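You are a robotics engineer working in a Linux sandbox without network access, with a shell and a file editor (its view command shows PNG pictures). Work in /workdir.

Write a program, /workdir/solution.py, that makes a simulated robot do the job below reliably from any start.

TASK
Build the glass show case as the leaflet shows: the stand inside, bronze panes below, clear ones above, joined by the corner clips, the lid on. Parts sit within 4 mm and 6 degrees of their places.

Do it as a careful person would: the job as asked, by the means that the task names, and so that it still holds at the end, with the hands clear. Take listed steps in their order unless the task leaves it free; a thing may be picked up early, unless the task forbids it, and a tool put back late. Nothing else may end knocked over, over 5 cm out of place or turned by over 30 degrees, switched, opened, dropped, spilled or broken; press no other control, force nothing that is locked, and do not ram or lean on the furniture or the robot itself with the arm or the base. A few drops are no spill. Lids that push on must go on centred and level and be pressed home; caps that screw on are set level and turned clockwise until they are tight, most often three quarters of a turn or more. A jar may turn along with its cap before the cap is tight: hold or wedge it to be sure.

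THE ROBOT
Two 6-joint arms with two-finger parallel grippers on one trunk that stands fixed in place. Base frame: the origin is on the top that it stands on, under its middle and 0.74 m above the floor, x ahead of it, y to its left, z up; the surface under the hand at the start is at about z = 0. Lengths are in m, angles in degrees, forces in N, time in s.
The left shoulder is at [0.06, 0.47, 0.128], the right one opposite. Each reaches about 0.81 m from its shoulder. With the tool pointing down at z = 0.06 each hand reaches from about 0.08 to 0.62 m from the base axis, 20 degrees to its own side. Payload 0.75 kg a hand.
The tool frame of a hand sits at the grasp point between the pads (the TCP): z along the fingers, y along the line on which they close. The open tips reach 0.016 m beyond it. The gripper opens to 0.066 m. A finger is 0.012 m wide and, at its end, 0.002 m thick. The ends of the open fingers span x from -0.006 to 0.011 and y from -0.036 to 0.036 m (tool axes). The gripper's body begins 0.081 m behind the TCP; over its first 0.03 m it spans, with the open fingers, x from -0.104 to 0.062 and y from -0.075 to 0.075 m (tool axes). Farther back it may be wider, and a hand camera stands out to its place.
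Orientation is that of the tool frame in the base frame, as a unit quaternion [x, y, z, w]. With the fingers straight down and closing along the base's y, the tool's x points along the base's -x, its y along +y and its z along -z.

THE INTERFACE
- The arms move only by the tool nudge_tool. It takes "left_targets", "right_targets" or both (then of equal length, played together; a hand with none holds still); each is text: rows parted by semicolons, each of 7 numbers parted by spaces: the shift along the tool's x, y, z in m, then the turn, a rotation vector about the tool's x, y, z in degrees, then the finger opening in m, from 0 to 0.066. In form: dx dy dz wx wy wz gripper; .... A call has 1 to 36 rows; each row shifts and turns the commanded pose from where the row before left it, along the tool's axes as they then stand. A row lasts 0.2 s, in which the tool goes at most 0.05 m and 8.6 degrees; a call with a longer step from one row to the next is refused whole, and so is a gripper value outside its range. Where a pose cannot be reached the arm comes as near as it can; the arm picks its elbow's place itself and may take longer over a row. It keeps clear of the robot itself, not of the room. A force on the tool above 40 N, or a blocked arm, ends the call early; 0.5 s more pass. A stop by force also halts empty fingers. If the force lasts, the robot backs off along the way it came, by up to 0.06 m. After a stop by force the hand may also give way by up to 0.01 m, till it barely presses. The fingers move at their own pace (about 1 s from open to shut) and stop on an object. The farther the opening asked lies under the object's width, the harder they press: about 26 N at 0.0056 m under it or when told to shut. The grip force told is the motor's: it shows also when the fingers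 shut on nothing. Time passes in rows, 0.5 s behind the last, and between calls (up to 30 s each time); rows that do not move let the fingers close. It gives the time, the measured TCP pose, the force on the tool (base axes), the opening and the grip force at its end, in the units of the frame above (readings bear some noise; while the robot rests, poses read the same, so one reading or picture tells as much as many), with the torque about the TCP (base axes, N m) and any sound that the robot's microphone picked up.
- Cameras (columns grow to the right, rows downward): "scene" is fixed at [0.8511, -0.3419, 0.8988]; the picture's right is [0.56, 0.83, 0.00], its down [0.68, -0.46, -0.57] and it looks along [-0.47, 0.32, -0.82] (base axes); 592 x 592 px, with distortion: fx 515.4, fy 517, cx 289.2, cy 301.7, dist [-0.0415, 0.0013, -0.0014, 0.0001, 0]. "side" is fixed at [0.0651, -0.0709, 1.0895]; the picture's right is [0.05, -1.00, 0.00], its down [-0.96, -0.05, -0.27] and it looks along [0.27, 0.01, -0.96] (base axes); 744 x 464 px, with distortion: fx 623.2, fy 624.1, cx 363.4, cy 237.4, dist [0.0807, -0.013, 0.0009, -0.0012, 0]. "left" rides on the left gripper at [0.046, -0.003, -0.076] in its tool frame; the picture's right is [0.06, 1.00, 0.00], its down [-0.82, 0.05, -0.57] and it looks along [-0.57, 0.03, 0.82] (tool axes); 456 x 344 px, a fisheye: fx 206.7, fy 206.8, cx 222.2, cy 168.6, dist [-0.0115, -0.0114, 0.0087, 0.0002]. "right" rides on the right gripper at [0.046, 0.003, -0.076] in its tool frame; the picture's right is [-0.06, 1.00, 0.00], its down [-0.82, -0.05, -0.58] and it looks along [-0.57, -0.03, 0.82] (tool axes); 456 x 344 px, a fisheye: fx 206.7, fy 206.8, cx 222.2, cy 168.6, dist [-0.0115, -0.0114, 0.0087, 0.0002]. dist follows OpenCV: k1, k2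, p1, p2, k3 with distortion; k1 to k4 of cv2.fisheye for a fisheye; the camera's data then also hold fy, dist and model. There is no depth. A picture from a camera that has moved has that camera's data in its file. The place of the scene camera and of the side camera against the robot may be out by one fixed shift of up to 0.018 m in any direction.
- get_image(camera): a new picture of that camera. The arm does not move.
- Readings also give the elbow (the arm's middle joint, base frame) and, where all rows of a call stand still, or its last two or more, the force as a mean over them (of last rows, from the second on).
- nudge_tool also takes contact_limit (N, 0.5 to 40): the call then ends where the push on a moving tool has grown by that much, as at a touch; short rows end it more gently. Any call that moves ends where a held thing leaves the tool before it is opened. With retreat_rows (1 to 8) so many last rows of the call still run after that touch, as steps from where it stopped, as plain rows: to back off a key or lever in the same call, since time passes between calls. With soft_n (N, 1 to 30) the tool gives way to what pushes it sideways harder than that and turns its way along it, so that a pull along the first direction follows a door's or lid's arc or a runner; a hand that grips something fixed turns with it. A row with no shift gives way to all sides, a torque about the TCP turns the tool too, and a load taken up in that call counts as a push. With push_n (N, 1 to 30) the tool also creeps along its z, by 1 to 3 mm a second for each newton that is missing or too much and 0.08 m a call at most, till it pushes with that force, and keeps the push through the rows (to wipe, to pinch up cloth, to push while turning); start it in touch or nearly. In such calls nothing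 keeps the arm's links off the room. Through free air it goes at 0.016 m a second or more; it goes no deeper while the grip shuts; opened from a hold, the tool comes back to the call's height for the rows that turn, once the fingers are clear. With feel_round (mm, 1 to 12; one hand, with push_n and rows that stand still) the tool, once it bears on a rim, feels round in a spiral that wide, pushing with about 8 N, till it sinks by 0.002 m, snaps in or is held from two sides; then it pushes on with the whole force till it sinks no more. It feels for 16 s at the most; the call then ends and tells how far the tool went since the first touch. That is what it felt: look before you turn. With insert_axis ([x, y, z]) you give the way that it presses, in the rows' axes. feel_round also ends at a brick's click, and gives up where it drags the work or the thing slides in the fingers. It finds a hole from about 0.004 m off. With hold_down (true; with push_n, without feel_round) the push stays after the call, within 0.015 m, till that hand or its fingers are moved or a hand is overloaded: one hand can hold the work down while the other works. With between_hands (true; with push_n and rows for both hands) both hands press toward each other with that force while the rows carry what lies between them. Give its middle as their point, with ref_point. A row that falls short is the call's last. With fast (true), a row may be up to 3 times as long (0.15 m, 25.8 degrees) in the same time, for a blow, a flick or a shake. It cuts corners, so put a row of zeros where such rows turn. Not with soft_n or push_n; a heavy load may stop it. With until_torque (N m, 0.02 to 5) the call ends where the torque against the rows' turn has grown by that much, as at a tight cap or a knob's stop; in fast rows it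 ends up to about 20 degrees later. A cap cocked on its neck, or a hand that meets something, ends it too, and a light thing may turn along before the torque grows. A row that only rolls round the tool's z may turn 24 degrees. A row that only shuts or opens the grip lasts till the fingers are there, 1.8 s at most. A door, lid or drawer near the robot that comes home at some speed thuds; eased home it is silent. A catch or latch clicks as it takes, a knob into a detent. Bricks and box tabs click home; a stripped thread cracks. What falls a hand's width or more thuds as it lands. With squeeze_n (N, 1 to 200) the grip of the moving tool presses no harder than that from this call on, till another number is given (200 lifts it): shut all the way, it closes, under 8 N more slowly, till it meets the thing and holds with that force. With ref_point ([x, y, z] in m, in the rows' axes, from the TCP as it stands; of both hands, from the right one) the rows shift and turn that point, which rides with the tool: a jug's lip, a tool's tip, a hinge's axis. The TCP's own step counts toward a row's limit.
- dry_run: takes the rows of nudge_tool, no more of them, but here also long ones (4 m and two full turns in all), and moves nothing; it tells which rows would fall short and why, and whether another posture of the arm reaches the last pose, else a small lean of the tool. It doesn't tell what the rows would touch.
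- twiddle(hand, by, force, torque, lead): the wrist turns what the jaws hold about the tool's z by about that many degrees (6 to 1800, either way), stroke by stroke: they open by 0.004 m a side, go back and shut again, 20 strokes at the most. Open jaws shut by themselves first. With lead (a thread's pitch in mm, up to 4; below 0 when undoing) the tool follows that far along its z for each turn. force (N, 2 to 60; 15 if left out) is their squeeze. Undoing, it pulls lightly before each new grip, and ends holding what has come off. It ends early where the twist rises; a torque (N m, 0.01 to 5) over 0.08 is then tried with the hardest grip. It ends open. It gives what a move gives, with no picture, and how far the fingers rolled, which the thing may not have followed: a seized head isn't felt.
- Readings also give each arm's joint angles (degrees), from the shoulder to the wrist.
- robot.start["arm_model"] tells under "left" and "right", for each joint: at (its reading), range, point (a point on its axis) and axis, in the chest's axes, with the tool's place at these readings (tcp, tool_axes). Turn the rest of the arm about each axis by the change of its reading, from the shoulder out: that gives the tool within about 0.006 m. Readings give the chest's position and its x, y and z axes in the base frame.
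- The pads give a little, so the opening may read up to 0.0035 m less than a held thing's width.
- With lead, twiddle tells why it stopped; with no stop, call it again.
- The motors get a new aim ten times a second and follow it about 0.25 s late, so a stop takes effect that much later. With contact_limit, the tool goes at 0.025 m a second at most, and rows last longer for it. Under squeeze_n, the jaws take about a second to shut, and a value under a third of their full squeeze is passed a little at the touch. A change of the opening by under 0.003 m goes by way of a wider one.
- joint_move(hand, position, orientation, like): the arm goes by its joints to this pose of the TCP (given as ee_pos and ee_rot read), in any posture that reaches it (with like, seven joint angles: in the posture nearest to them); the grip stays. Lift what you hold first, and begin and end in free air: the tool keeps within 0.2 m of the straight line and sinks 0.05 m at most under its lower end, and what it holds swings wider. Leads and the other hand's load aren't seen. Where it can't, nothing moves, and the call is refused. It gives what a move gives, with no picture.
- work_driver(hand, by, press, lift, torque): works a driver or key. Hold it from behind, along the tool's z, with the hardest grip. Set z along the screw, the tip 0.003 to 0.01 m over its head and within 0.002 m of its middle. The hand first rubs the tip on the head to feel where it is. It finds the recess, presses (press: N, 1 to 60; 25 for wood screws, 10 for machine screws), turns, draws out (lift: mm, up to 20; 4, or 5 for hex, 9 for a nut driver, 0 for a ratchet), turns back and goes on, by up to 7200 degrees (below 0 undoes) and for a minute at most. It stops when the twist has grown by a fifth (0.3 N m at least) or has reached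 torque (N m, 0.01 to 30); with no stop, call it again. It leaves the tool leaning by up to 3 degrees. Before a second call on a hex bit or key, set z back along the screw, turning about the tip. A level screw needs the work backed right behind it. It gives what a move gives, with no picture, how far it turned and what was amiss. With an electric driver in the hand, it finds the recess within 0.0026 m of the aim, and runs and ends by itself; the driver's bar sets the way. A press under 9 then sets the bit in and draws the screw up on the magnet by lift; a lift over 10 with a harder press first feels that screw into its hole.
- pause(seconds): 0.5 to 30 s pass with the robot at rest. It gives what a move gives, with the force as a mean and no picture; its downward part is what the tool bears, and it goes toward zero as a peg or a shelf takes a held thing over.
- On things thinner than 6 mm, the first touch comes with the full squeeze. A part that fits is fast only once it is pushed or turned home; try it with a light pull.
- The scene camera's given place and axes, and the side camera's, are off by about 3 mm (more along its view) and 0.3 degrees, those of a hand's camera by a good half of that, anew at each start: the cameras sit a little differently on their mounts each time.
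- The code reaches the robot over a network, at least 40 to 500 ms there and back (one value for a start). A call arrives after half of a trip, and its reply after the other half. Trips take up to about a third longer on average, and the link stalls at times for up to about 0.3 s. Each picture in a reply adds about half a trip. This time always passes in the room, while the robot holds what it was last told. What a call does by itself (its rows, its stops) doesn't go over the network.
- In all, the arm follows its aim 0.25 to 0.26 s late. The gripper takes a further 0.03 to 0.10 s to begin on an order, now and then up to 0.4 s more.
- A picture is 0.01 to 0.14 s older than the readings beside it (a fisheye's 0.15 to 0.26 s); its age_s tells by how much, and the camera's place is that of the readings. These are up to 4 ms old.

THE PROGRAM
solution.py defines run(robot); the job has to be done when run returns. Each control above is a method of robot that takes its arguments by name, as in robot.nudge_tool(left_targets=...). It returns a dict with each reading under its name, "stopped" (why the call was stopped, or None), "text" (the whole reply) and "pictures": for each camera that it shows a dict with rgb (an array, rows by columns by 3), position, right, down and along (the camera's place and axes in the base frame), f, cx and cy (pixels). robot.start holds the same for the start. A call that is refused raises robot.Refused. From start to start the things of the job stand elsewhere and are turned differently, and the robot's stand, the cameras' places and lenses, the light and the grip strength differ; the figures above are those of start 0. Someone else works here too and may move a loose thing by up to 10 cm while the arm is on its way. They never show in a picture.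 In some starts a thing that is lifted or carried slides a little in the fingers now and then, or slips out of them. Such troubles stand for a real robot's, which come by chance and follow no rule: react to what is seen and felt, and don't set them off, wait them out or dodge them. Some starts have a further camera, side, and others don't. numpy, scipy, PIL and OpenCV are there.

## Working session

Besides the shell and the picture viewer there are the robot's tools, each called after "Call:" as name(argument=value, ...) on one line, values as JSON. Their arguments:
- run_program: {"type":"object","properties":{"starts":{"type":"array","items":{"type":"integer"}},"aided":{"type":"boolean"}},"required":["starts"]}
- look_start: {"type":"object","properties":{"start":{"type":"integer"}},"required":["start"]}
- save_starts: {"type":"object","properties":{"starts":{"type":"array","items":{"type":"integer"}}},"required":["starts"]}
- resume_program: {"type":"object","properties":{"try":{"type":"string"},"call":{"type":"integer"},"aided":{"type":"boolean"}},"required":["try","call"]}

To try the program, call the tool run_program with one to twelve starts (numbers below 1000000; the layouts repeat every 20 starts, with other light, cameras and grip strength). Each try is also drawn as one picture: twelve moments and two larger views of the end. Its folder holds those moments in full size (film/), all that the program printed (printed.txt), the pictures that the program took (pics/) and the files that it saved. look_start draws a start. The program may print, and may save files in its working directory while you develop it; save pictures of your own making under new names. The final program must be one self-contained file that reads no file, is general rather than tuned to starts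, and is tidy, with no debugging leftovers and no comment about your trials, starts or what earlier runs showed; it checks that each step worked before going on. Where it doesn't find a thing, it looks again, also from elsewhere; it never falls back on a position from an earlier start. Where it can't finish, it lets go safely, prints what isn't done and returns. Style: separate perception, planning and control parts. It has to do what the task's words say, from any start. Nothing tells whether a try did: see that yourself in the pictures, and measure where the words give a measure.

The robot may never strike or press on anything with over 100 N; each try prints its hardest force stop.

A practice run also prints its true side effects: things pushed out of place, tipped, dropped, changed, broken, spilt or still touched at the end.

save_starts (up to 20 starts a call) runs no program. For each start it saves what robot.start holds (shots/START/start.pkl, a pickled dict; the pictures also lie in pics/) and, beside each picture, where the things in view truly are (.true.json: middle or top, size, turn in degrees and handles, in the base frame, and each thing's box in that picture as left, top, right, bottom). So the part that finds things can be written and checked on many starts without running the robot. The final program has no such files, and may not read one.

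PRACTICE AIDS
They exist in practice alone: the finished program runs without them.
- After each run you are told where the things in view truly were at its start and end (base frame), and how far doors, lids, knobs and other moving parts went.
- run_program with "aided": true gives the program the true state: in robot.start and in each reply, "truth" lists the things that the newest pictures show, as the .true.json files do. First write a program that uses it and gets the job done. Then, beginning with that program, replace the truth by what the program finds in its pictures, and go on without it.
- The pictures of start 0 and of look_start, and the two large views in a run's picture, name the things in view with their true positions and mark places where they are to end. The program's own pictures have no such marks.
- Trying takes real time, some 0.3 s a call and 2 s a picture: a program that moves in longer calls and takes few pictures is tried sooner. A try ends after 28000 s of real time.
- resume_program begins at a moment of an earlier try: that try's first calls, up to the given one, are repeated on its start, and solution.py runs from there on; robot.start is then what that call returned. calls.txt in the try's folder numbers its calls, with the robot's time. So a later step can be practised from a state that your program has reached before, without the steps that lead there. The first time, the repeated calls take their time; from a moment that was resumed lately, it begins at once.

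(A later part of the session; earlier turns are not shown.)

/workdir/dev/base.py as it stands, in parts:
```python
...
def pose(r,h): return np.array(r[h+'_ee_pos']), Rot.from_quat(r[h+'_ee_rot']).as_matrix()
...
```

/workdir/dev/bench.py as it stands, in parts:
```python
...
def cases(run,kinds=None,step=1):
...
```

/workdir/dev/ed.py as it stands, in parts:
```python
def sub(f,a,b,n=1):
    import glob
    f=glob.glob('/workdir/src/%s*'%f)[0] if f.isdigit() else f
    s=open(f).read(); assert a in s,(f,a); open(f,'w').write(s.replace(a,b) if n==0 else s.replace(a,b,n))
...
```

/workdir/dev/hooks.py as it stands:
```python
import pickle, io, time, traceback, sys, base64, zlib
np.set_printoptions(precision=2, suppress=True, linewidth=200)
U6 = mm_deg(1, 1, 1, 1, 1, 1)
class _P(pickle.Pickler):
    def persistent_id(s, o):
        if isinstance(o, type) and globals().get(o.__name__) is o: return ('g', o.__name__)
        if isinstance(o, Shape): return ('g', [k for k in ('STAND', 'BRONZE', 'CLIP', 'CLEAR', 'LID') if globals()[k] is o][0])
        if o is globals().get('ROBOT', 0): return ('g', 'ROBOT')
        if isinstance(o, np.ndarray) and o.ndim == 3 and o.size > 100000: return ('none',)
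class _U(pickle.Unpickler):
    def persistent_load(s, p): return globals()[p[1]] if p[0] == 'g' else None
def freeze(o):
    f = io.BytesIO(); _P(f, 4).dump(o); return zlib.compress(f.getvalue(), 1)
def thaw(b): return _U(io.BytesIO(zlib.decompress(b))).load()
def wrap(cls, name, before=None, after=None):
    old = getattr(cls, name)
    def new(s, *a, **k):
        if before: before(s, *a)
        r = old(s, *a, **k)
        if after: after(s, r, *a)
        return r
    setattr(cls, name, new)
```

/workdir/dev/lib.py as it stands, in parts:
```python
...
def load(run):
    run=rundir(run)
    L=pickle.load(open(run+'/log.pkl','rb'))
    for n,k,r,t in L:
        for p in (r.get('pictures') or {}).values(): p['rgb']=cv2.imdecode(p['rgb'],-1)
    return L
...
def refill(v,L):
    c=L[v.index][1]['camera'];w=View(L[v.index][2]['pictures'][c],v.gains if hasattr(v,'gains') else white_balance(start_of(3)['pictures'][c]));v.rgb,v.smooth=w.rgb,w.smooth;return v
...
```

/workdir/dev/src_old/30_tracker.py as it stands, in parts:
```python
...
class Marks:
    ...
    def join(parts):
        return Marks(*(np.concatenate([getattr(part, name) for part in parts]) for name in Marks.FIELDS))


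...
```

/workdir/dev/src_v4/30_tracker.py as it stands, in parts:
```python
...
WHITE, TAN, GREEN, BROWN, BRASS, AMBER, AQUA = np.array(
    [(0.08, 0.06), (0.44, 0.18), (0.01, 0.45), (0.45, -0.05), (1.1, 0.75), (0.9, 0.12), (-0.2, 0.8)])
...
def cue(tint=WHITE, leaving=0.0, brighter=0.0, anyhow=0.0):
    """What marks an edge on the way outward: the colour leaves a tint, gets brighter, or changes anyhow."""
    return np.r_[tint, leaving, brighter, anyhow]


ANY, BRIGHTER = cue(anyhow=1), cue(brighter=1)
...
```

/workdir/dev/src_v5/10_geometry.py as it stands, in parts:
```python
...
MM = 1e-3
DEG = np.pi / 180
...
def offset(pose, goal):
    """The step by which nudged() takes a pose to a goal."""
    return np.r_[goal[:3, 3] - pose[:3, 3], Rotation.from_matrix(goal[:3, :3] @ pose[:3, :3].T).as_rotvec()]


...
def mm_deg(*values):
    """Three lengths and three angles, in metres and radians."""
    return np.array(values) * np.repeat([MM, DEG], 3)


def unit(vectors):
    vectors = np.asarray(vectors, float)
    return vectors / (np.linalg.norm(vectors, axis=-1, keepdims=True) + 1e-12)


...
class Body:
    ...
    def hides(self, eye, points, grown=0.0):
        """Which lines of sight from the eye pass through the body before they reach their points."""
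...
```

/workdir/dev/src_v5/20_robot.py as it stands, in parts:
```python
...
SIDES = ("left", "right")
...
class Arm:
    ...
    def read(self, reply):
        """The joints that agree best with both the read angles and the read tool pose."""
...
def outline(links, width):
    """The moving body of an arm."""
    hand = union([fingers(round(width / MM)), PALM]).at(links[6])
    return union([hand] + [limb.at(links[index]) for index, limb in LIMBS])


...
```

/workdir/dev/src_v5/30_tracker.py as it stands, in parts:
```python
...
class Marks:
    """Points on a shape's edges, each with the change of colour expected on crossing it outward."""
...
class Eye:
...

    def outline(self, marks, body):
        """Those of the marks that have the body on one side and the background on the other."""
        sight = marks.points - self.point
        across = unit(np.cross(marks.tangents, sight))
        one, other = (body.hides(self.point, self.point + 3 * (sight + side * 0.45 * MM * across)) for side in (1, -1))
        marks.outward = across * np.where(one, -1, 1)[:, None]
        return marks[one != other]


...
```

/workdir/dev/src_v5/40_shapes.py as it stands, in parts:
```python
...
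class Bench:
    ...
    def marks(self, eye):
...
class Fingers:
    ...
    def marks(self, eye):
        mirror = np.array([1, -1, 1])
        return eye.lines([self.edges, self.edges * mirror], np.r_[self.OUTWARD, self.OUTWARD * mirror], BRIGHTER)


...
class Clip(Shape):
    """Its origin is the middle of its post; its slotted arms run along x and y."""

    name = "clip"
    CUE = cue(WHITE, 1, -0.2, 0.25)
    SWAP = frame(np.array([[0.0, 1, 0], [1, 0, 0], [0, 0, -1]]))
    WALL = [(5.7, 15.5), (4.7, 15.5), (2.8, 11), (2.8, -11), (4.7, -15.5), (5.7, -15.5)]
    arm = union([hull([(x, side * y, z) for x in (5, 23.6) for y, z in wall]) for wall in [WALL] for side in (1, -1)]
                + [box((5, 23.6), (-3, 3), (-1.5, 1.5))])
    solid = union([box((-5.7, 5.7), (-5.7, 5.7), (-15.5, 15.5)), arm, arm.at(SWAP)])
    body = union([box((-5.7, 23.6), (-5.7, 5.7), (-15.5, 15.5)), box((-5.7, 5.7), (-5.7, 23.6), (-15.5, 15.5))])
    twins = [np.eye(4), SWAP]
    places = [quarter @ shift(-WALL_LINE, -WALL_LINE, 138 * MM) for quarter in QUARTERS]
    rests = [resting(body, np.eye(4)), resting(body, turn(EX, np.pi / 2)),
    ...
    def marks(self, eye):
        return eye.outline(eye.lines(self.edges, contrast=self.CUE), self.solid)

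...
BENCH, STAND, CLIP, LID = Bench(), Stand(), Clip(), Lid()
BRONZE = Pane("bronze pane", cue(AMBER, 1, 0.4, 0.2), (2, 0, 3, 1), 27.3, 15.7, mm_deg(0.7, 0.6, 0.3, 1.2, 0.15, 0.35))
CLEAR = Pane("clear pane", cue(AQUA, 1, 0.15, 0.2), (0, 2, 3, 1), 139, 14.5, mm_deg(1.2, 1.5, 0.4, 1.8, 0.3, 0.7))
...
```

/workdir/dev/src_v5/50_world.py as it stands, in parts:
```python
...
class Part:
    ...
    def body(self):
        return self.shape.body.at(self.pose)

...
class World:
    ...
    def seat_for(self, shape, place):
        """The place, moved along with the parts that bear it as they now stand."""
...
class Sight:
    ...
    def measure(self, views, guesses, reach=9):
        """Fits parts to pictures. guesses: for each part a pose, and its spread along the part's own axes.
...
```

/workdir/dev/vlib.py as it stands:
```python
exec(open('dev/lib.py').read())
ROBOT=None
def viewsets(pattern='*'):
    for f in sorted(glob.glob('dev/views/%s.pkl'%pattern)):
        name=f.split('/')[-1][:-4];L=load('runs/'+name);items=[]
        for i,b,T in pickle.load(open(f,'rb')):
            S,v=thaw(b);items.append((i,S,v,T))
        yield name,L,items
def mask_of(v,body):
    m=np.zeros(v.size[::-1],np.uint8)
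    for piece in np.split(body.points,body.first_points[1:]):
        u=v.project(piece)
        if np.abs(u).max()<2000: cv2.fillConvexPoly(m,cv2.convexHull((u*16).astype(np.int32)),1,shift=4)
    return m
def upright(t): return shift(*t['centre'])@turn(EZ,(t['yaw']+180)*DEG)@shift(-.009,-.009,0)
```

```bash
cd /workdir; cat > dev/featfit.py <<'EOF'
exec(open('dev/vlib.py').read())
from scipy.optimize import minimize
R=[r for f in sys.argv[1:] for r in pickle.load(open(f,'rb'))]
def label(c,t):
    if t is None: return False
    tilt=np.degrees(np.arccos(abs(c['pose'][2,2])))
    if c['e']>.0065 or abs(tilt-min(t['tilt'],180-t['tilt']))>12: return False
    if t['tilt']==0:
        P=upright(t);return min(np.linalg.norm(offset(c['pose']@tw,P)[3:]) for tw in CLIP.twins)<14*DEG
    return True
for r in R:
    for c in r['rows']: c['ok']=label(c,r['t'])
names=['ev/A','ev/own','out','inner','n','sky','nz','var','res5','res3']
def feats(c,r,idx):
    f=c['f'].copy();f[8]=f[7]-f[8];f[9]=f[7]-f[9];f[4]=min(r['area'],3);return f[idx]
pos=[r for r in R if any(c['ok'] for c in r['rows'])];near=[r for r in R if r['d']<.02]
print(len(R),len(near),len(pos))
for r in near:
    if r not in pos if False else not any(c['ok'] for c in r['rows']): print('  no cand',r['name'],r['g'],r['t']['centre'].round(3),r['t']['tilt'],'a%.1f'%r['area'],[(round(c['e']/MM),c['rest']) for c in r['rows']])
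neg=[r for r in R if r['d']>.035]
for idx in ([0,2],[0,2,3],[0,2,5],[0,2,6],[0,2,9],[0,2,8],[0,2,3,5],[0,2,3,6],[0,2,3,5,8],[0,2,3,4],[0,2,3,4,5],[0,2,3,4,6]):
    def loss(w):
        L=0
        for r in pos+neg:
            s=np.array([feats(c,r,idx)@w[:-1] for c in r['rows']]+[w[-1]]);ok=np.array([c['ok'] for c in r['rows']]+[r['d']>.035])
            L+=np.log(np.exp(s).sum())-np.log(np.exp(s[ok]).sum())
        return L+.002*w[:-1]@w[:-1]
    o=minimize(loss,np.r_[np.ones(len(idx)),2]);w=o.x;bad=[]
    for r in pos+neg:
        s=np.array([feats(c,r,idx)@w[:-1] for c in r['rows']]+[w[-1]]);ok=np.array([c['ok'] for c in r['rows']]+[r['d']>.035])
        if not ok[s.argmax()]: bad.append(r['name']+':%d'%r['g']+('F' if r['d']>.035 else 'm' if s.argmax()==len(s)-1 else 'w'))
    print([names[i] for i in idx],'loss %.1f'%o.fun,w.round(1),bad)
EOF
python3 dev/featfit.py /tmp/f?.pkl
```

```text
195 99 93
  no cand 304 24 [0.06 0.45 0.02] 0 a3.1 [(12, np.int64(0)), (17, np.int64(1)), (18, np.int64(1)), (19, np.int64(2)), (22, np.int64(2)), (11, np.int64(2))]
  no cand 305 24 [0.03 0.42 0.03] 0 a1.8 [(31, np.int64(2)), (27, np.int64(1)), (27, np.int64(1)), (28, np.int64(1)), (19, np.int64(0)), (27, np.int64(0))]
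  no cand 306 24 [0.03 0.42 0.03] 0 a1.4 [(30, np.int64(1)), (3, np.int64(1)), (4, np.int64(1)), (18, np.int64(0)), (14, np.int64(0)), (2, np.int64(0))]
  no cand 308 167 [0.09 0.34 0.03] 0 a2.9 [(26, np.int64(1)), (8, np.int64(0)), (14, np.int64(0)), (20, np.int64(1)), (22, np.int64(1)), (19, np.int64(0))]
  no cand 308 432 [-0.09  0.16  0.03] 90 a1.8 [(24, np.int64(2)), (24, np.int64(1)), (25, np.int64(1)), (25, np.int64(1)), (2, np.int64(0)), (3, np.int64(0))]
  no cand 319 35 [0.04 0.28 0.03] 0 a1.8 [(13, np.int64(1)), (13, np.int64(0)), (12, np.int64(0)), (14, np.int64(2)), (16, np.int64(2)), (12, np.int64(1))]
['ev/A', 'out'] loss 56.0 [ 2.9 22.1 12. ] ['300:52w', '301:7w', '301:7m', '304:7m', '304:7m', '304:192m', '304:238m', '304:238m', '305:4m', '306:24w', '319:24m', '319:35m', '300:62F', '300:62F', '306:7F', '308:167F', '308:389F', '319:24F']
['ev/A', 'out', 'inner'] loss 36.8 [ 3.7 16.8 14.1 15.9] ['301:7w', '301:238m', '304:238m', '304:238m', '305:4m', '306:24w', '319:24w', '319:24m', '300:62F', '301:255F', '308:389F', '319:24F']
['ev/A', 'out', 'sky'] loss 37.3 [ 1.5 19.3  7.5 12.2] ['300:52w', '301:7w', '301:7m', '304:238m', '304:238m', '306:24w', '319:24m', '305:445F', '306:7F', '308:389F', '319:24F']
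['ev/A', 'out', 'nz'] loss 45.9 [ 2.5 20.1  5.2 12.2] ['300:52w', '301:7w', '301:7m', '301:238w', '304:7m', '304:7m', '304:238m', '304:238m', '305:4m', '306:24w', '308:4m', '319:24m', '300:62F', '300:62F', '306:7F', '308:167F', '308:389F', '319:24F']
['ev/A', 'out', 'res3'] loss 45.8 [ 3.4 20.3  4.1 13.4] ['301:7m', '301:238w', '304:7m', '304:7m', '304:238m', '304:238m', '305:4m', '306:24w', '319:24m', '319:35m', '300:62F', '300:62F', '308:389F', '319:24F']
['ev/A', 'out', 'res5'] loss 42.7 [ 3.8 17.7  3.7 13.1] ['301:7m', '304:7m', '304:7m', '304:238m', '304:238m', '305:4m', '306:24w', '319:24m', '319:35m', '300:42F', '300:62F', '300:62F', '308:389F', '319:24F']
['ev/A', 'out', 'inner', 'sky'] loss 29.3 [ 3.  15.3 10.7  5.4 15.1] ['301:7m', '301:238m', '304:238m', '306:24w', '319:24w', '319:24m', '301:255F', '306:7F', '319:24F']
['ev/A', 'out', 'inner', 'nz'] loss 32.5 [ 3.7 15.7 12.6  4.  15.8] ['301:7m', '301:238m', '304:238m', '304:238m', '305:4m', '306:24w', '308:4m', '319:24w', '319:24m', '300:62F', '301:255F', '319:24F']
['ev/A', 'out', 'inner', 'sky', 'res5'] loss 28.8 [ 3.5 14.5 10.4  4.2  1.3 15.3] ['301:7m', '301:238m', '304:238m', '305:4m', '306:24w', '319:24w', '319:24m', '301:255F', '319:24F']
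['ev/A', 'out', 'inner', 'n'] loss 33.6 [ 1.8 16.2 14.1  1.3 17.4] ['301:7w', '301:238m', '304:238m', '304:238m', '306:24w', '319:24w', '319:24m', '300:62F', '301:255F', '319:24F']
['ev/A', 'out', 'inner', 'n', 'sky'] loss 27.2 [ 0.5 15.3 10.1  1.2  5.3 15.8] ['301:7w', '301:238m', '304:238m', '306:24w', '319:24w', '319:24m', '301:255F', '319:24F']
['ev/A', 'out', 'inner', 'n', 'nz'] loss 29.6 [ 1.4 15.  12.1  1.4  4.1 17. ] ['301:7w', '301:238m', '304:238m', '304:238m', '306:24w', '319:24w', '319:24m', '300:62F', '301:255F', '319:24F']
```

```bash
cd /workdir; cat dev/tr.py; cat dev/cuetest.py; cat runs/018_start300/printed.txt | tail -20; ls runs/018_start300; cat dev/logger.py
```

```text
# usage: tr.py run:start name a b : truth of things with that name over calls a..b, when it changes
exec(open('dev/lib.py').read())
L=load(sys.argv[1]);pl=np.array([t for l in L for t in (l[2].get('truth') or []) if t['name']=='case plinth'][0]['centre'])*(1,1,0);seen=[]
for i,l in enumerate(L):
    for t in l[2].get('truth') or []:
        k=(tuple(((np.array(t['centre'])-pl)/MM).round().astype(int).tolist()),t['yaw'],t['tilt'])
        if sys.argv[2] in t['name'] and k not in seen:
            seen.append(k)
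            if int(sys.argv[3])<=i<=int(sys.argv[4]): print(i,*k,end=' ; ')
print()
# usage: cuetest.py runs... ; compares pane cues on all measure snaps having panes
exec(open('dev/lib.py').read())
VAR={'now':(cue(AMBER,1,0.4),cue(AQUA,1,0.15)),
 'a.2':(cue(AMBER,1,0.4,.2),cue(AQUA,1,0.15,.2)),
 'a.4':(cue(AMBER,1,0.3,.45),cue(AQUA,1,0.1,.35)),
 'a.7':(cue(AMBER,1,0.3,.7),cue(AQUA,1,0.1,.6))}
for run in map(int,sys.argv[1:]):
  L=load(run)
  pl=[t for l in L for t in (l[2].get('truth') or []) if t['name']=='case plinth']
  for tag,i,b in snaps(run):
    if tag!='measure': continue
    try: ROBOT=Replay(L,i);S,views,guesses,*rest=thaw(b)
    except Exception as e: print('x',e);break
    if not any(isinstance(p.shape,Pane) for p in guesses): continue
    for v in views: refill(v,L)
    row={}
    for name,(cb,cc) in VAR.items():
        BRONZE.rim_contrast,CLEAR.rim_contrast=cb,cc
        r=S.measure(views,guesses,*rest)
        for k,(p,f) in enumerate(r.items()):
            if not isinstance(p.shape,Pane): continue
            c=apply(f.pose,(0,0,.0545));T=[t for v in views for t in (L[v.index][2].get('truth') or []) if t['name']==p.shape.name];e=np.zeros(3)*np.nan
            if T and pl:
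                t=min(T,key=lambda t:np.linalg.norm(np.array(t['centre'])-(*pl[0]['centre'][:2],0)-c));e=(c-t['centre']+(*pl[0]['centre'][:2],0))/MM
            row.setdefault((k,p.shape.name),[]).append('%.2f [%4.1f %4.1f %4.1f]'%(f.support,*e))
    for k,o in row.items(): print(run,i,k[1][:5],len(views),' | '.join(o))
Setback: the clip is not where it was.
Setback: the stand is not where it was.
Setback: the clip is not where it was.
The show case is built.
calls 472 real 2596 in calls 1749
calls.txt
film
film.png
log.pkl
pics
printed.txt
snaps.pkl
solution.py
trace.txt
def _pack(r):
    r = dict(r)
    if r.get('pictures'):
        r['pictures'] = {c: dict(p, rgb=cv2.imencode('.png', np.asarray(p['rgb']))[1]) for c, p in r['pictures'].items()}
    return r
class Logged:
    def __init__(s, robot):
        s._r = robot; s.start = robot.start; s.Refused = robot.Refused; s.log = [('start', {}, _pack(robot.start), 0)]; s.truth = robot.start.get('truth') or []
        s.snaps = []; s.lines = []; s.t0 = time.time()
    def __getattr__(s, name):
        def call(**kw):
            t = time.time(); r = getattr(s._r, name)(**kw); s.log.append((name, kw, _pack(r), time.time() - t))
            if r.get('truth'): s.truth = r['truth']
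            return r
        return call
    def save(s):
        pickle.dump(s.log, open('log.pkl', 'wb')); pickle.dump(s.snaps, open('snaps.pkl', 'wb')); open('trace.txt', 'w').write('\n'.join(s.lines) + '\n')
def say(*a, loud=False):
    line = '%d ' % (len(ROBOT.log) - 1) + ' '.join(str(x) for x in a); ROBOT.lines.append(line)
    if loud: print(line)
def snap(tag, *o): ROBOT.snaps.append((tag, len(ROBOT.log) - 1, freeze(o)))
def r1(v): return ' '.join('%.1f' % x for x in np.ravel(v))
def _looked(s, v, hand):
    v.index = len(ROBOT.log) - 1
    if not v.located: say('  unlocated', hand.side)
def _measured(s, r, views, guesses, *a):
    for p, f in r.items():
        ref = guesses[p][0]
        say('   meas', p.shape.name, 'sup %.2f n %d' % (f.support, f.count), 'd', r1(motion_of(inverse(ref) @ f.pose) / U6))
def _surveyed(s, seat, hand, place):
    p = hand.part
    say('  survey keys', ' | '.join(r1(k) for k in (apply(inverse(seat) @ p.pose, p.shape.keys) - p.shape.keys) / MM), 'rot', r1(motion_of(inverse(seat) @ p.pose)[3:] / DEG), 'seat', r1(offset(place, seat) / U6), 'w %.1f' % (hand.width / MM))
def _fetch(s, part, hand, grip):
    tool = part.pose @ grip.tool
    say('FETCH', part.shape.name, hand.side, 'from', r1(part.pose[:3, 3] / MM), 'rest', part.rest() if part.shape.rests else '-', 'lean %.0f' % np.degrees(np.arccos(-tool[2, 2].clip(-1, 1))), 't %.0f' % (time.time() - ROBOT.t0))
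def _deliver(s, part, t):
    say('DELIVER', t.hand.side, 'to', r1(t.goal[:3, 3] / MM), 'final' if t.final else 'regrip', 'cost %.1f' % t.cost, 'lean %.0f' % np.degrees(np.arccos(-(t.goal @ t.grip.tool)[2, 2].clip(-1, 1))))
def _held(s, r, hand, *a):
    say('   hold', r1(motion_of(shift(*-PAD) @ hand.hold @ hand.grip.tool @ shift(*PAD)) / U6))
wrap(Builder, 'deliver', _deliver)
wrap(Builder, 'measure_held', None, _held)
wrap(Search, 'judge', None, lambda s, r, *a: say('   judged', s.shape.name, '%.2f' % r[0], r1(r[1][:3, 3] / MM)))
wrap(Builder, 'check', None, lambda s, r, p: say('CHECKED', p.shape.name, r1(offset(p.place, p.pose) / U6)))
wrap(Builder, 'explore', None, lambda s, r: say('EXPLORED', ' | '.join(p.shape.name + ' ' + r1(p.pose[:3, 3] / MM) for p in s.world.parts[8:])))
wrap(Sight, 'look', lambda s, *a: snap('look', s, *a), _looked)
wrap(Sight, 'measure', lambda s, *a: snap('measure', s, *a), _measured)
wrap(Builder, 'survey', None, _surveyed)
wrap(Builder, 'fetch', _fetch)
for _n in ('advance', 'insert', 'let_go', 'pass_over', 'true_up', 'recover', 'search', 'finish'): wrap(Builder, _n, (lambda n: lambda s, *a: (snap(n, s, *a), say(n) if n != 'advance' else 0))(_n))
def _lined(s, r, tool, pts, tol):
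    g = s.nearest(tool, pts); st = np.where(np.arange(6) == 1, g, s.joints)
    say('   lined', ' | '.join(r1(m) for m in s.misses(tool, pts, st)[:2] / MM), 'rot', r1(offset(s.model.tool(st), tool)[3:] / DEG))
wrap(Hand, 'line_up', None, _lined)
wrap(Hand, 'play', None, lambda s, r, path, free: say('   moved', s.side[0], len(path), 'off', r1(offset(s.model.tool(path[-1]), s.tool()) / U6), '' if free else 'contact'))
wrap(Hand, 'stroke', None, lambda s, r, h, p: say('   stroked, above aim by %.1f' % ((apply(s.tool(), p)[2] - h) / MM), 'at', r1(apply(s.tool(), p) / MM)))
wrap(Builder, 'enter', lambda s, *a: snap('enter', s, *a), lambda s, r, *a: say('  ENTERED' if r else '  FAILED'))
wrap(Builder, 'watch', None, lambda s, r, h, pose, *a: say('  watcher at', r1((s.other(h).model.camera(s.other(h).joints)[:3, 3] - pose[:3, 3]) / MM)))
_ti = Trouble.__init__
def _tinit(s, *a):
    _ti(s, *a)
    if 'ROBOT' in globals(): say('TROUBLE', *a)
Trouble.__init__ = _tinit
_run = run
def run(robot):
    global ROBOT
    ROBOT = r = Logged(robot); t = time.time()
    try: _run(r)
    except Exception: traceback.print_exc(file=sys.stdout, limit=-4)
    finally:
        r.save(); print('calls', len(r.log) - 1, 'real %.0f in calls %.0f' % (time.time() - t, sum(l[3] for l in r.log)))
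```

```bash
cd /workdir; cat > dev/jumps.py <<'EOF'
# usage: jumps.py glob : new resting positions of loose things, with the nearest hand distance since the last sighting
exec(open('dev/lib.py').read())
for d in sorted(glob.glob('runs/'+sys.argv[1])):
    L=pickle.load(open(d+'/log.pkl','rb'));pl=np.array([t for l in L for t in (l[2].get('truth') or []) if t['name']=='case plinth'][0]['centre'])*(1,1,0);seen=[];o=[]
    for i,l in enumerate(L):
        for t in l[2].get('truth') or []:
            c=np.array(t['centre'])
            if t['name'] in('corner clip','display stand','case lid') and c[2]<.06 and not any(n==t['name'] and np.linalg.norm(c-p)<.006 for n,p in seen):
                seen.append((t['name'],c))
                if i>0: o.append('%d %s %s hand %.0f'%(i,t['name'].split()[1],((c-pl)/MM).round().astype(int),min(np.linalg.norm(np.array(l[2][s+'_ee_pos'])-c) for s in SIDES)/MM))
    print(d[-3:],' ; '.join(o))
EOF
python3 dev/jumps.py '018*'
```

```text
300 28 stand [240 351  50] hand 33 ; 30 stand [ 78 497  56] hand 31 ; 32 stand [ 78 498  27] hand 31 ; 33 stand [ 79 498  19] hand 31
301 27 stand [128 460  52] hand 36 ; 176 clip [ 92 455  15] hand 33 ; 246 clip [101 451  14] hand 33 ; 250 clip [ 96 441  13] hand 44 ; 251 clip [ 90 442   8] hand 62 ; 264 clip [ 91 444  41] hand 20 ; 268 clip [ 81 361  35] hand 21
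302 292 clip [ 85 445  40] hand 19
303 
304 265 clip [ 63 449  50] hand 20
305 229 clip [-200  203   50] hand 19 ; 231 clip [-199  202   22] hand 18 ; 232 clip [-200  201   16] hand 18 ; 311 clip [-42 303  36] hand 17 ; 488 clip [ 19 341  41] hand 23 ; 490 clip [ 19 341  31] hand 22
306 54 stand [126 456  52] hand 29 ; 269 clip [-182  162   49] hand 23 ; 271 clip [-179  161   20] hand 23 ; 372 clip [-178  156   50] hand 26
308 380 clip [ 61 321  34] hand 20 ; 424 clip [ 40 468  41] hand 24 ; 427 clip [-91 161  30] hand 166
309 196 clip [ 43 440  48] hand 17 ; 243 clip [-179  201   48] hand 16 ; 245 clip [-179  200   22] hand 16 ; 252 clip [-180  201   16] hand 16 ; 281 clip [-14 444  49] hand 20
310 198 clip [122 454  51] hand 16 ; 285 clip [-50 458  47] hand 19 ; 289 clip [100 379  35] hand 20 ; 291 clip [101 379  29] hand 18
312 
319 392 clip [ 54 459  49] hand 18
```

```bash
cd /workdir; cat dev/ed.py; python3 - <<'EOF'
exec(open('dev/ed.py').read())
sub('30','''    def outline(self, marks, body):
        """Those of the marks that have the body on one side and the background on the other."""
        sight = marks.points - self.point
        across = unit(np.cross(marks.tangents, sight))
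        one, other = (body.hides(self.point, self.point + 3 * (sight + side * 0.45 * MM * across)) for side in (1, -1))
        marks.outward = across * np.where(one, -1, 1)[:, None]
        return marks[one != other]
''','''    def outline(self, marks, body, creases=0.0):
        """Those of the marks that have the body on one side only; with a weight for creases, also those seen on its surface."""
        sight = marks.points - self.point
        across = unit(np.cross(marks.tangents, sight))
        one, other = (body.hides(self.point, self.point + 3 * (sight + side * 0.45 * MM * across)) for side in (1, -1))
        marks.outward = across * np.where(one, -1, 1)[:, None]
        if not creases:
            return marks[one != other]
        inner = marks[one & other & ~body.hides(self.point, marks.points, -0.35 * MM)]
        return marks[one != other] + Marks(inner.points, inner.tangents, inner.outward, ANY, creases)
''')
sub('40','''contrast=self.CUE), self.solid)''','''contrast=self.CUE), self.solid, self.CREASES)''')
sub('40','''    CUE = cue(WHITE, 1, -0.2, 0.25)
''','''    CUE, CREASES = cue(WHITE, 1, -0.2, 0.25), 0.6
''')
EOF
cat > dev/cliptest.py <<'EOF'
__name__='x'
exec(open('dev/bench.py').read())
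VAR={'now':(0,(0.7,0.6,0.3,1.2,0.15,0.35)),'tight':(0,(.5,.35,.2,.3,.1,.2)),'c.3':(.3,(.5,.35,.2,.3,.1,.2)),'c.6':(.6,(.5,.35,.2,.3,.1,.2)),'c1':(1,(.5,.35,.2,.3,.1,.2))}
E=collections.defaultdict(list)
for run in sorted(glob.glob('runs/'+sys.argv[1])):
    for i,L,S,views,guesses,rest,true in cases(run,('clip','clear pane'),2):
        held=next(iter(guesses))
        if held.holder is None or len(guesses)<2: continue
        for v in views: refill(v,L)
        for name,(w,sl) in VAR.items():
            Clip.CREASES=w;G={p:(g[0],np.diag(mm_deg(*sl)) if p.shape is BRONZE else g[1]) for p,g in guesses.items()}
            r=S.measure(views,G,*rest);e={}
            for p,f in r.items():
                t=true(p,f.pose)
                if t: e[p]=(t[1]-t[0])/MM
            if held not in e: continue
            if held.shape is CLIP:
                for p in list(r)[1:]: p.pose=r[p].pose
                place=min(CLIP.places,key=lambda q:np.linalg.norm(q[:3,3]-held.pose[:3,3]));place=min((place@tw for tw in CLIP.twins),key=lambda q:np.linalg.norm(offset(q,held.pose)[3:]))
                seat=offset(place,S.world.seat_for(CLIP,place))[:3]/MM
                free=r[held].pose[2,3]>.152
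                E[name,'clip free' if free else 'clip in'].append(np.r_[e[held],seat*free,r[held].support])
            else:
                for p in list(r)[1:]:
                    if p in e: E[name,'bearer clip'].append(np.r_[e[p],e[p]-e[held],r[p].support])
np.set_printoptions(precision=2,suppress=True)
for k in sorted(E,key=lambda k:k[1]):
    v=np.array(E[k]);print(k,len(v),'rms',np.sqrt((v**2).mean(0)),'max',abs(v).max(0)[:6],'min sup %.2f'%v[:,6].min())
EOF
(python3 dev/cliptest.py '018_start30[0-4]' > /tmp/a.txt 2>&1 & python3 dev/cliptest.py '018_start3[01][5-9]' >/tmp/b.txt 2>&1; wait); cat /tmp/a.txt /tmp/b.txt
```

```text
def sub(f,a,b,n=1):
    import glob
    f=glob.glob('/workdir/src/%s*'%f)[0] if f.isdigit() else f
    s=open(f).read(); assert a in s,(f,a); open(f,'w').write(s.replace(a,b) if n==0 else s.replace(a,b,n))
def between(f,a,b,new):
    import glob
    f=glob.glob('/workdir/src/%s*'%f)[0] if f.isdigit() else f
    s=open(f).read();i=s.index(a);j=len(s) if b is None else s.index(b,i);open(f,'w').write(s[:i]+new+s[j:])
('now', 'bearer clip') 66 rms [0.81 0.76 0.39 0.77 0.77 0.89 0.49] max [1.79 1.66 1.18 1.67 2.   2.41] min sup 0.13
('tight', 'bearer clip') 66 rms [0.81 0.76 0.39 0.77 0.77 0.89 0.49] max [1.79 1.66 1.18 1.67 2.   2.41] min sup 0.13
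('c.3', 'bearer clip') 66 rms [0.79 0.81 0.42 0.79 0.8  0.9  0.47] max [1.77 2.82 1.23 1.8  2.21 2.42] min sup 0.21
('c.6', 'bearer clip') 66 rms [0.76 0.81 0.43 0.77 0.8  0.93 0.46] max [1.77 2.86 1.26 1.82 2.27 2.42] min sup 0.23
('c1', 'bearer clip') 66 rms [0.76 0.95 0.44 0.84 1.02 0.92 0.45] max [1.77 3.37 1.27 2.21 4.21 2.41] min sup 0.24
('now', 'clip free') 17 rms [0.5  0.52 0.55 0.4  0.23 0.14 0.6 ] max [0.95 1.05 1.05 0.88 0.39 0.35] min sup 0.35
('tight', 'clip free') 17 rms [0.5  0.52 0.55 0.31 0.19 0.07 0.6 ] max [0.94 1.09 1.04 0.64 0.34 0.15] min sup 0.35
('c.3', 'clip free') 17 rms [0.55 0.53 0.52 0.31 0.19 0.07 0.57] max [1.01 1.06 1.   0.63 0.33 0.15] min sup 0.37
('c.6', 'clip free') 17 rms [0.56 0.53 0.54 0.31 0.2  0.07 0.56] max [1.15 1.04 0.99 0.64 0.4  0.16] min sup 0.39
('c1', 'clip free') 17 rms [0.57 0.53 0.56 0.32 0.2  0.07 0.55] max [1.13 1.06 0.98 0.65 0.4  0.16] min sup 0.41
('now', 'clip in') 11 rms [0.57 0.85 0.44 0.   0.   0.   0.64] max [1.15 1.74 0.69 0.   0.   0.  ] min sup 0.54
('tight', 'clip in') 11 rms [0.58 0.9  0.45 0.   0.   0.   0.64] max [1.18 1.85 0.69 0.   0.   0.  ] min sup 0.54
('c.3', 'clip in') 11 rms [0.56 0.91 0.4  0.   0.   0.   0.61] max [1.18 1.9  0.67 0.   0.   0.  ] min sup 0.53
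('c.6', 'clip in') 11 rms [0.57 0.91 0.41 0.   0.   0.   0.6 ] max [1.19 1.9  0.7  0.   0.   0.  ] min sup 0.52
('c1', 'clip in') 11 rms [0.57 0.9  0.42 0.   0.   0.   0.59] max [1.2  1.9  0.73 0.   0.   0.  ] min sup 0.51
('now', 'bearer clip') 46 rms [0.61 0.54 0.55 0.64 0.66 1.13 0.5 ] max [1.82 1.51 1.35 1.81 1.52 3.28] min sup 0.10
('tight', 'bearer clip') 46 rms [0.61 0.54 0.55 0.64 0.66 1.13 0.5 ] max [1.82 1.51 1.35 1.81 1.52 3.28] min sup 0.10
('c.3', 'bearer clip') 46 rms [0.59 0.53 0.58 0.62 0.68 1.16 0.48] max [1.69 1.54 1.36 1.69 1.73 3.46] min sup 0.15
('c.6', 'bearer clip') 46 rms [0.58 0.54 0.6  0.6  0.71 1.16 0.47] max [1.56 1.52 1.42 1.53 1.73 3.38] min sup 0.17
('c1', 'bearer clip') 46 rms [0.62 0.61 0.62 0.62 0.79 1.18 0.46] max [1.48 1.58 1.47 1.87 1.9  3.5 ] min sup 0.19
('now', 'clip free') 43 rms [0.65 1.27 1.07 0.35 1.32 0.16 0.53] max [1.33 4.21 5.14 0.91 2.7  0.34] min sup 0.29
('tight', 'clip free') 43 rms [0.61 1.19 1.08 0.24 0.53 0.06 0.53] max [1.18 4.24 5.22 0.56 1.71 0.13] min sup 0.28
('c.3', 'clip free') 43 rms [0.55 1.08 0.91 0.23 0.53 0.06 0.52] max [1.04 3.14 4.27 0.57 1.7  0.13] min sup 0.33
('c.6', 'clip free') 43 rms [0.53 1.04 0.8  0.24 0.53 0.06 0.52] max [0.96 2.51 3.47 0.59 1.71 0.12] min sup 0.33
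('c1', 'clip free') 43 rms [0.5  1.   0.69 0.24 0.52 0.06 0.53] max [0.94 2.08 2.62 0.6  1.71 0.12] min sup 0.34
('now', 'clip in') 10 rms [0.74 0.59 0.48 0.   0.   0.   0.6 ] max [1.49 0.85 1.13 0.   0.   0.  ] min sup 0.47
('tight', 'clip in') 10 rms [0.75 0.55 0.48 0.   0.   0.   0.6 ] max [1.45 0.87 1.11 0.   0.   0.  ] min sup 0.48
('c.3', 'clip in') 10 rms [0.7  0.54 0.45 0.   0.   0.   0.57] max [1.34 0.85 1.13 0.   0.   0.  ] min sup 0.49
('c.6', 'clip in') 10 rms [0.69 0.59 0.34 0.   0.   0.   0.56] max [1.31 0.87 0.71 0.   0.   0.  ] min sup 0.51
('c1', 'clip in') 10 rms [0.67 0.6  0.34 0.   0.   0.   0.55] max [1.29 0.88 0.75 0.   0.   0.  ] min sup 0.48
```

```bash
cd /workdir; python3 - <<'EOF'
exec(open('dev/ed.py').read())
sub('40','mm_deg(0.7, 0.6, 0.3, 1.2, 0.15, 0.35)','mm_deg(0.5, 0.35, 0.2, 0.3, 0.1, 0.2)')
EOF
cat dev/meas.py; grep -n "FAILED\|ENTERED\|FETCH\|DELIVER\|watcher\|TROUBLE\|survey" runs/018_start305/trace.txt | sed -n '/clip/,$p' | cut -d: -f2- | sed -n 1,70p | cut -c1-170
```

```text
# usage: meas.py run [idx ...]  : redo measure calls; compare with truth; draw those listed
exec(open('dev/lib.py').read())
run=sys.argv[1];want=[int(a) for a in sys.argv[2:] if a.isdigit()];L=load(run);ims=[]
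TR={'stand':'display stand','clip':'corner clip','lid':'case lid'}
CEN={'stand':(0,0,.034),'clip':(.009,.009,0),'lid':(0,0,.0215)}
pl=[t for l in L for t in (l[2].get('truth') or []) if t['name']=='case plinth']
for tag,i,b in snaps(run):
    if tag!='measure' or (want and i not in want): continue
    ROBOT=Replay(L,i);S,views,guesses,*rest=thaw(b)
    for v in views: refill(v,L)
    r=S.measure(views,guesses,*rest);o=[]
    for p,f in r.items():
        c=apply(f.pose,CEN.get(p.shape.name,(0,0,.0545)));s='%s %.2f/%d'%(p.shape.name,f.support,f.count)
        T=[t for v in views for t in (L[v.index][2].get('truth') or []) if t['name']==TR.get(p.shape.name,p.shape.name)]
        if T:
            t=min(T,key=lambda t:np.linalg.norm(np.array(t['centre'])-(*pl[0]['centre'][:2],0)-c))
            s+=' err %s tilt %.1f/%d'%(((c-t['centre']+(*pl[0]['centre'][:2],0))/MM).round(1),np.degrees(np.arccos(abs(f.pose[2,2]))),t['tilt'])
        o.append(s)
    print(i,' | '.join(o))
    if want:
        for v in views:
            if 'z' in sys.argv:
                u=v.project(list(r.values())[0].pose[None,:3,3])[0];u=np.clip(u,(75,57),(381,287));ims.append(show(v,FITS[-1],6,crop=(u[0]-75,u[1]-57,u[0]+75,u[1]+57)))
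            else: ims.append(show(v,FITS[-1],2))
if ims: save('v/a.png',ims,2)
169 FETCH clip left from -73.2 274.0 30.4 rest 0 lean 0 t 1114
175 DELIVER left to -61.0 61.0 138.0 final cost 0.2 lean 0
178   watcher at -53.0 -156.7 26.4
180   survey keys 1.8 -2.9 27.1 | 1.9 -2.8 26.6 rot -0.4 -1.3 -0.4 seat 0.2 1.7 -0.1 0.0 0.0 0.1 w 10.5
186   survey keys -1.4 -1.1 19.6 | -1.4 -1.2 19.5 rot -0.7 0.3 0.2 seat 0.1 2.5 -0.2 -0.0 0.0 0.2 w 10.5
187   FAILED
190   survey keys -2.2 -2.8 19.4 | -2.0 -2.6 19.1 rot -0.7 -0.1 -0.6 seat 0.0 2.2 -0.2 -0.0 0.0 0.2 w 10.5
193   FAILED
196   watcher at 14.0 -136.1 98.4
198   survey keys -3.7 0.6 23.9 | -3.7 0.6 24.0 rot 0.4 0.1 0.0 seat -0.3 2.7 -0.1 -0.0 0.0 0.6 w 10.5
203   survey keys -1.4 -1.3 23.7 | -1.5 -1.4 23.7 rot -0.1 -0.0 0.2 seat -0.3 1.9 -0.3 -0.0 0.0 0.6 w 10.5
205   FAILED
208   survey keys -1.6 -0.6 21.9 | -1.5 -0.5 21.9 rot -0.3 0.3 -0.2 seat -0.5 1.8 -0.3 -0.0 0.0 0.5 w 10.5
212   FAILED
215   watcher at 143.4 -153.3 41.9
217   survey keys -3.9 -3.1 23.8 | -3.7 -2.8 23.7 rot 0.6 -0.9 -0.9 seat 0.2 2.2 -0.3 0.0 -0.0 0.7 w 10.5
221   FAILED
224   survey keys -1.1 -0.3 20.5 | -1.2 -0.4 20.7 rot -0.1 0.9 0.5 seat 0.2 1.6 -0.3 0.0 -0.0 0.6 w 10.5
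227   FAILED
228 TROUBLE the clip would not go in
228 DELIVER left to -210.4 207.3 15.5 regrip cost 0.1 lean 1
234 FETCH clip left from -60.1 335.2 31.0 rest 0 lean 0 t 1382
242 DELIVER left to -61.0 61.0 138.0 final cost 0.3 lean 0
246   watcher at 15.4 -136.6 97.6
248   survey keys -0.7 -1.0 25.3 | -0.9 -1.2 25.3 rot -0.5 0.6 0.8 seat -0.4 0.6 -0.1 -0.0 0.0 0.3 w 10.5
254   survey keys -1.0 -1.5 23.5 | -1.0 -1.4 23.6 rot 0.2 0.4 -0.3 seat -0.3 0.7 -0.2 -0.0 0.0 0.3 w 10.5
255   FAILED
258   survey keys -1.6 -3.0 23.7 | -1.6 -3.0 23.6 rot 0.2 -0.4 -0.3 seat -0.4 1.8 -0.3 -0.0 0.0 0.6 w 10.5
263   FAILED
266   watcher at 145.0 -150.9 41.7
268   survey keys -1.7 -2.8 24.1 | -1.6 -2.7 24.2 rot -0.3 0.7 -0.4 seat 0.2 1.6 -0.3 0.0 -0.0 0.6 w 10.5
273   survey keys -0.4 -0.6 22.1 | -0.4 -0.5 21.7 rot -1.9 0.4 -0.1 seat 0.3 1.7 -0.3 0.0 -0.0 0.7 w 10.5
274   FAILED
277   survey keys -1.3 -2.1 21.1 | -1.3 -2.1 21.3 rot 0.4 0.2 0.1 seat 0.2 2.1 -0.4 0.0 -0.0 0.8 w 10.5
282   FAILED
284   watcher at 2.7 -167.3 32.7
286   survey keys -3.1 -1.9 21.5 | -3.1 -1.9 22.3 rot 2.4 0.5 0.0 seat -0.3 2.6 0.0 0.0 0.0 0.6 w 10.5
290   FAILED
293   survey keys -2.8 -0.8 15.4 | -3.0 -1.0 15.5 rot 0.2 0.2 0.8 seat -0.4 2.7 0.0 0.0 0.0 0.7 w 10.5
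299   survey keys -2.1 0.1 25.4 | -2.1 0.1 25.8 rot 0.7 0.4 -0.1 seat -0.2 2.2 0.0 0.0 0.0 0.5 w 10.5
306   survey keys -0.6 -0.8 22.4 | -0.6 -0.8 22.2 rot -0.5 -0.2 -0.0 seat -0.3 2.0 -0.1 -0.0 0.0 0.4 w 10.5
307   FAILED
308 TROUBLE the clip would not go in
308 DELIVER left to -52.6 298.9 30.5 regrip cost 0.1 lean 1
316 FETCH clip left from -210.6 208.4 15.5 rest 0 lean 0 t 1691
324 DELIVER left to -61.0 61.0 138.0 final cost 0.5 lean 0
328   watcher at 11.4 -135.4 99.0
330   survey keys -2.4 -0.8 25.9 | -2.6 -1.0 26.4 rot 0.1 1.8 0.8 seat 0.1 -0.3 -0.1 -0.0 0.0 -0.1 w 10.5
336   survey keys -0.5 -1.1 24.4 | -0.2 -0.9 23.8 rot 0.5 -2.7 -0.9 seat 0.0 -0.3 -0.0 -0.0 0.0 -0.1 w 10.5
340   survey keys -1.7 -1.4 25.3 | -2.0 -1.7 25.7 rot -0.1 1.7 1.1 seat 0.1 -0.3 -0.1 -0.0 -0.0 -0.1 w 10.5
345   survey keys -0.9 -1.0 22.0 | -0.7 -0.8 21.6 rot 0.5 -1.9 -0.7 seat 0.0 -0.1 -0.1 -0.0 0.0 -0.0 w 10.5
349   survey keys -0.5 -0.0 1.0 | -0.7 -0.2 1.6 rot 0.1 1.7 0.7 seat -0.3 1.0 -0.1 0.0 -0.0 0.1 w 10.5
349   ENTERED
353 FETCH clip left from 18.0 413.0 31.2 rest 0 lean 29 t 1825
361 DELIVER left to -61.0 -61.0 138.0 final cost 0.6 lean 30
362 TROUBLE there is no free way for the left arm
362 DELIVER left to 61.0 61.0 138.0 final cost 0.7 lean 11
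366   watcher at -75.8 -83.6 129.9
368   survey keys -0.3 14.1 17.0 | 0.1 10.2 27.9 rot 40.9 1.6 -0.8 seat 0.5 0.1 -0.1 0.0 0.0 0.1 w 10.5
368 TROUBLE the left arm cannot reach that far
369 DELIVER left to -61.0 -61.0 138.0 final cost 0.3 lean 30
374   watcher at 116.0 -109.2 31.4
376   survey keys 0.7 0.8 21.9 | 0.4 0.5 21.1 rot -0.9 -1.8 1.2 seat 0.2 0.4 0.0 -0.0 -0.0 0.0 w 10.5
379   FAILED
382   survey keys -2.2 0.0 21.1 | -1.8 0.4 21.9 rot 1.6 1.5 -1.5 seat 0.2 0.2 0.0 0.0 0.0 -0.0 w 10.5
385   FAILED
388   watcher at -149.7 5.5 35.3
390   survey keys 1.4 -0.2 17.1 | 1.2 -0.4 16.0 rot -2.8 -1.2 0.7 seat -0.1 0.0 -0.1 -0.0 -0.0 0.1 w 10.5
396   survey keys -2.6 1.1 20.5 | -2.5 1.1 21.3 rot 0.6 2.0 -0.1 seat -0.1 0.2 -0.1 -0.0 -0.0 0.0 w 10.5
401   survey keys 1.2 -0.8 1.2 | 1.2 -0.9 0.9 rot 1.0 -2.2 0.1 seat 0.2 0.3 -0.1 -0.0 -0.0 -0.0 w 10.5
```

```bash
cd /workdir; sed -i 's/    r=S.measure(views,guesses,\*rest);o=\[\]/    guesses={p:(g[0],np.diag(p.shape.slack) if p.shape is BRONZE and p.holder is None else g[1]) for p,g in guesses.items()}\n    r=S.measure(views,guesses,*rest);o=[]/' dev/meas.py; python3 dev/meas.py 18:305 186 203 224
```

```text
186 clip 0.58/163 err [ 0.  -0.8  0.5] tilt 0.4/0 | bronze pane 0.67/62 err [-0.1 -0.5 -0.2] tilt 0.0/0 | bronze pane 0.50/56 err [ 0.1 -0.2 -0.2] tilt 0.1/0
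203 clip 0.49/160 err [ 0.4 -1.9  0.1] tilt 1.2/1 | bronze pane 0.58/46 err [ 0.  -1.2 -0.2] tilt 0.0/0 | bronze pane 0.57/62 err [-0.4 -0.3 -0.2] tilt 0.2/0
224 clip 0.55/158 err [ 0.5 -1.2  0.3] tilt 1.5/1 | bronze pane 0.58/44 err [ 0.1 -1.1 -0.4] tilt 0.1/0 | bronze pane 0.44/58 err [-0.2 -0.6 -0.2] tilt 0.4/0
```

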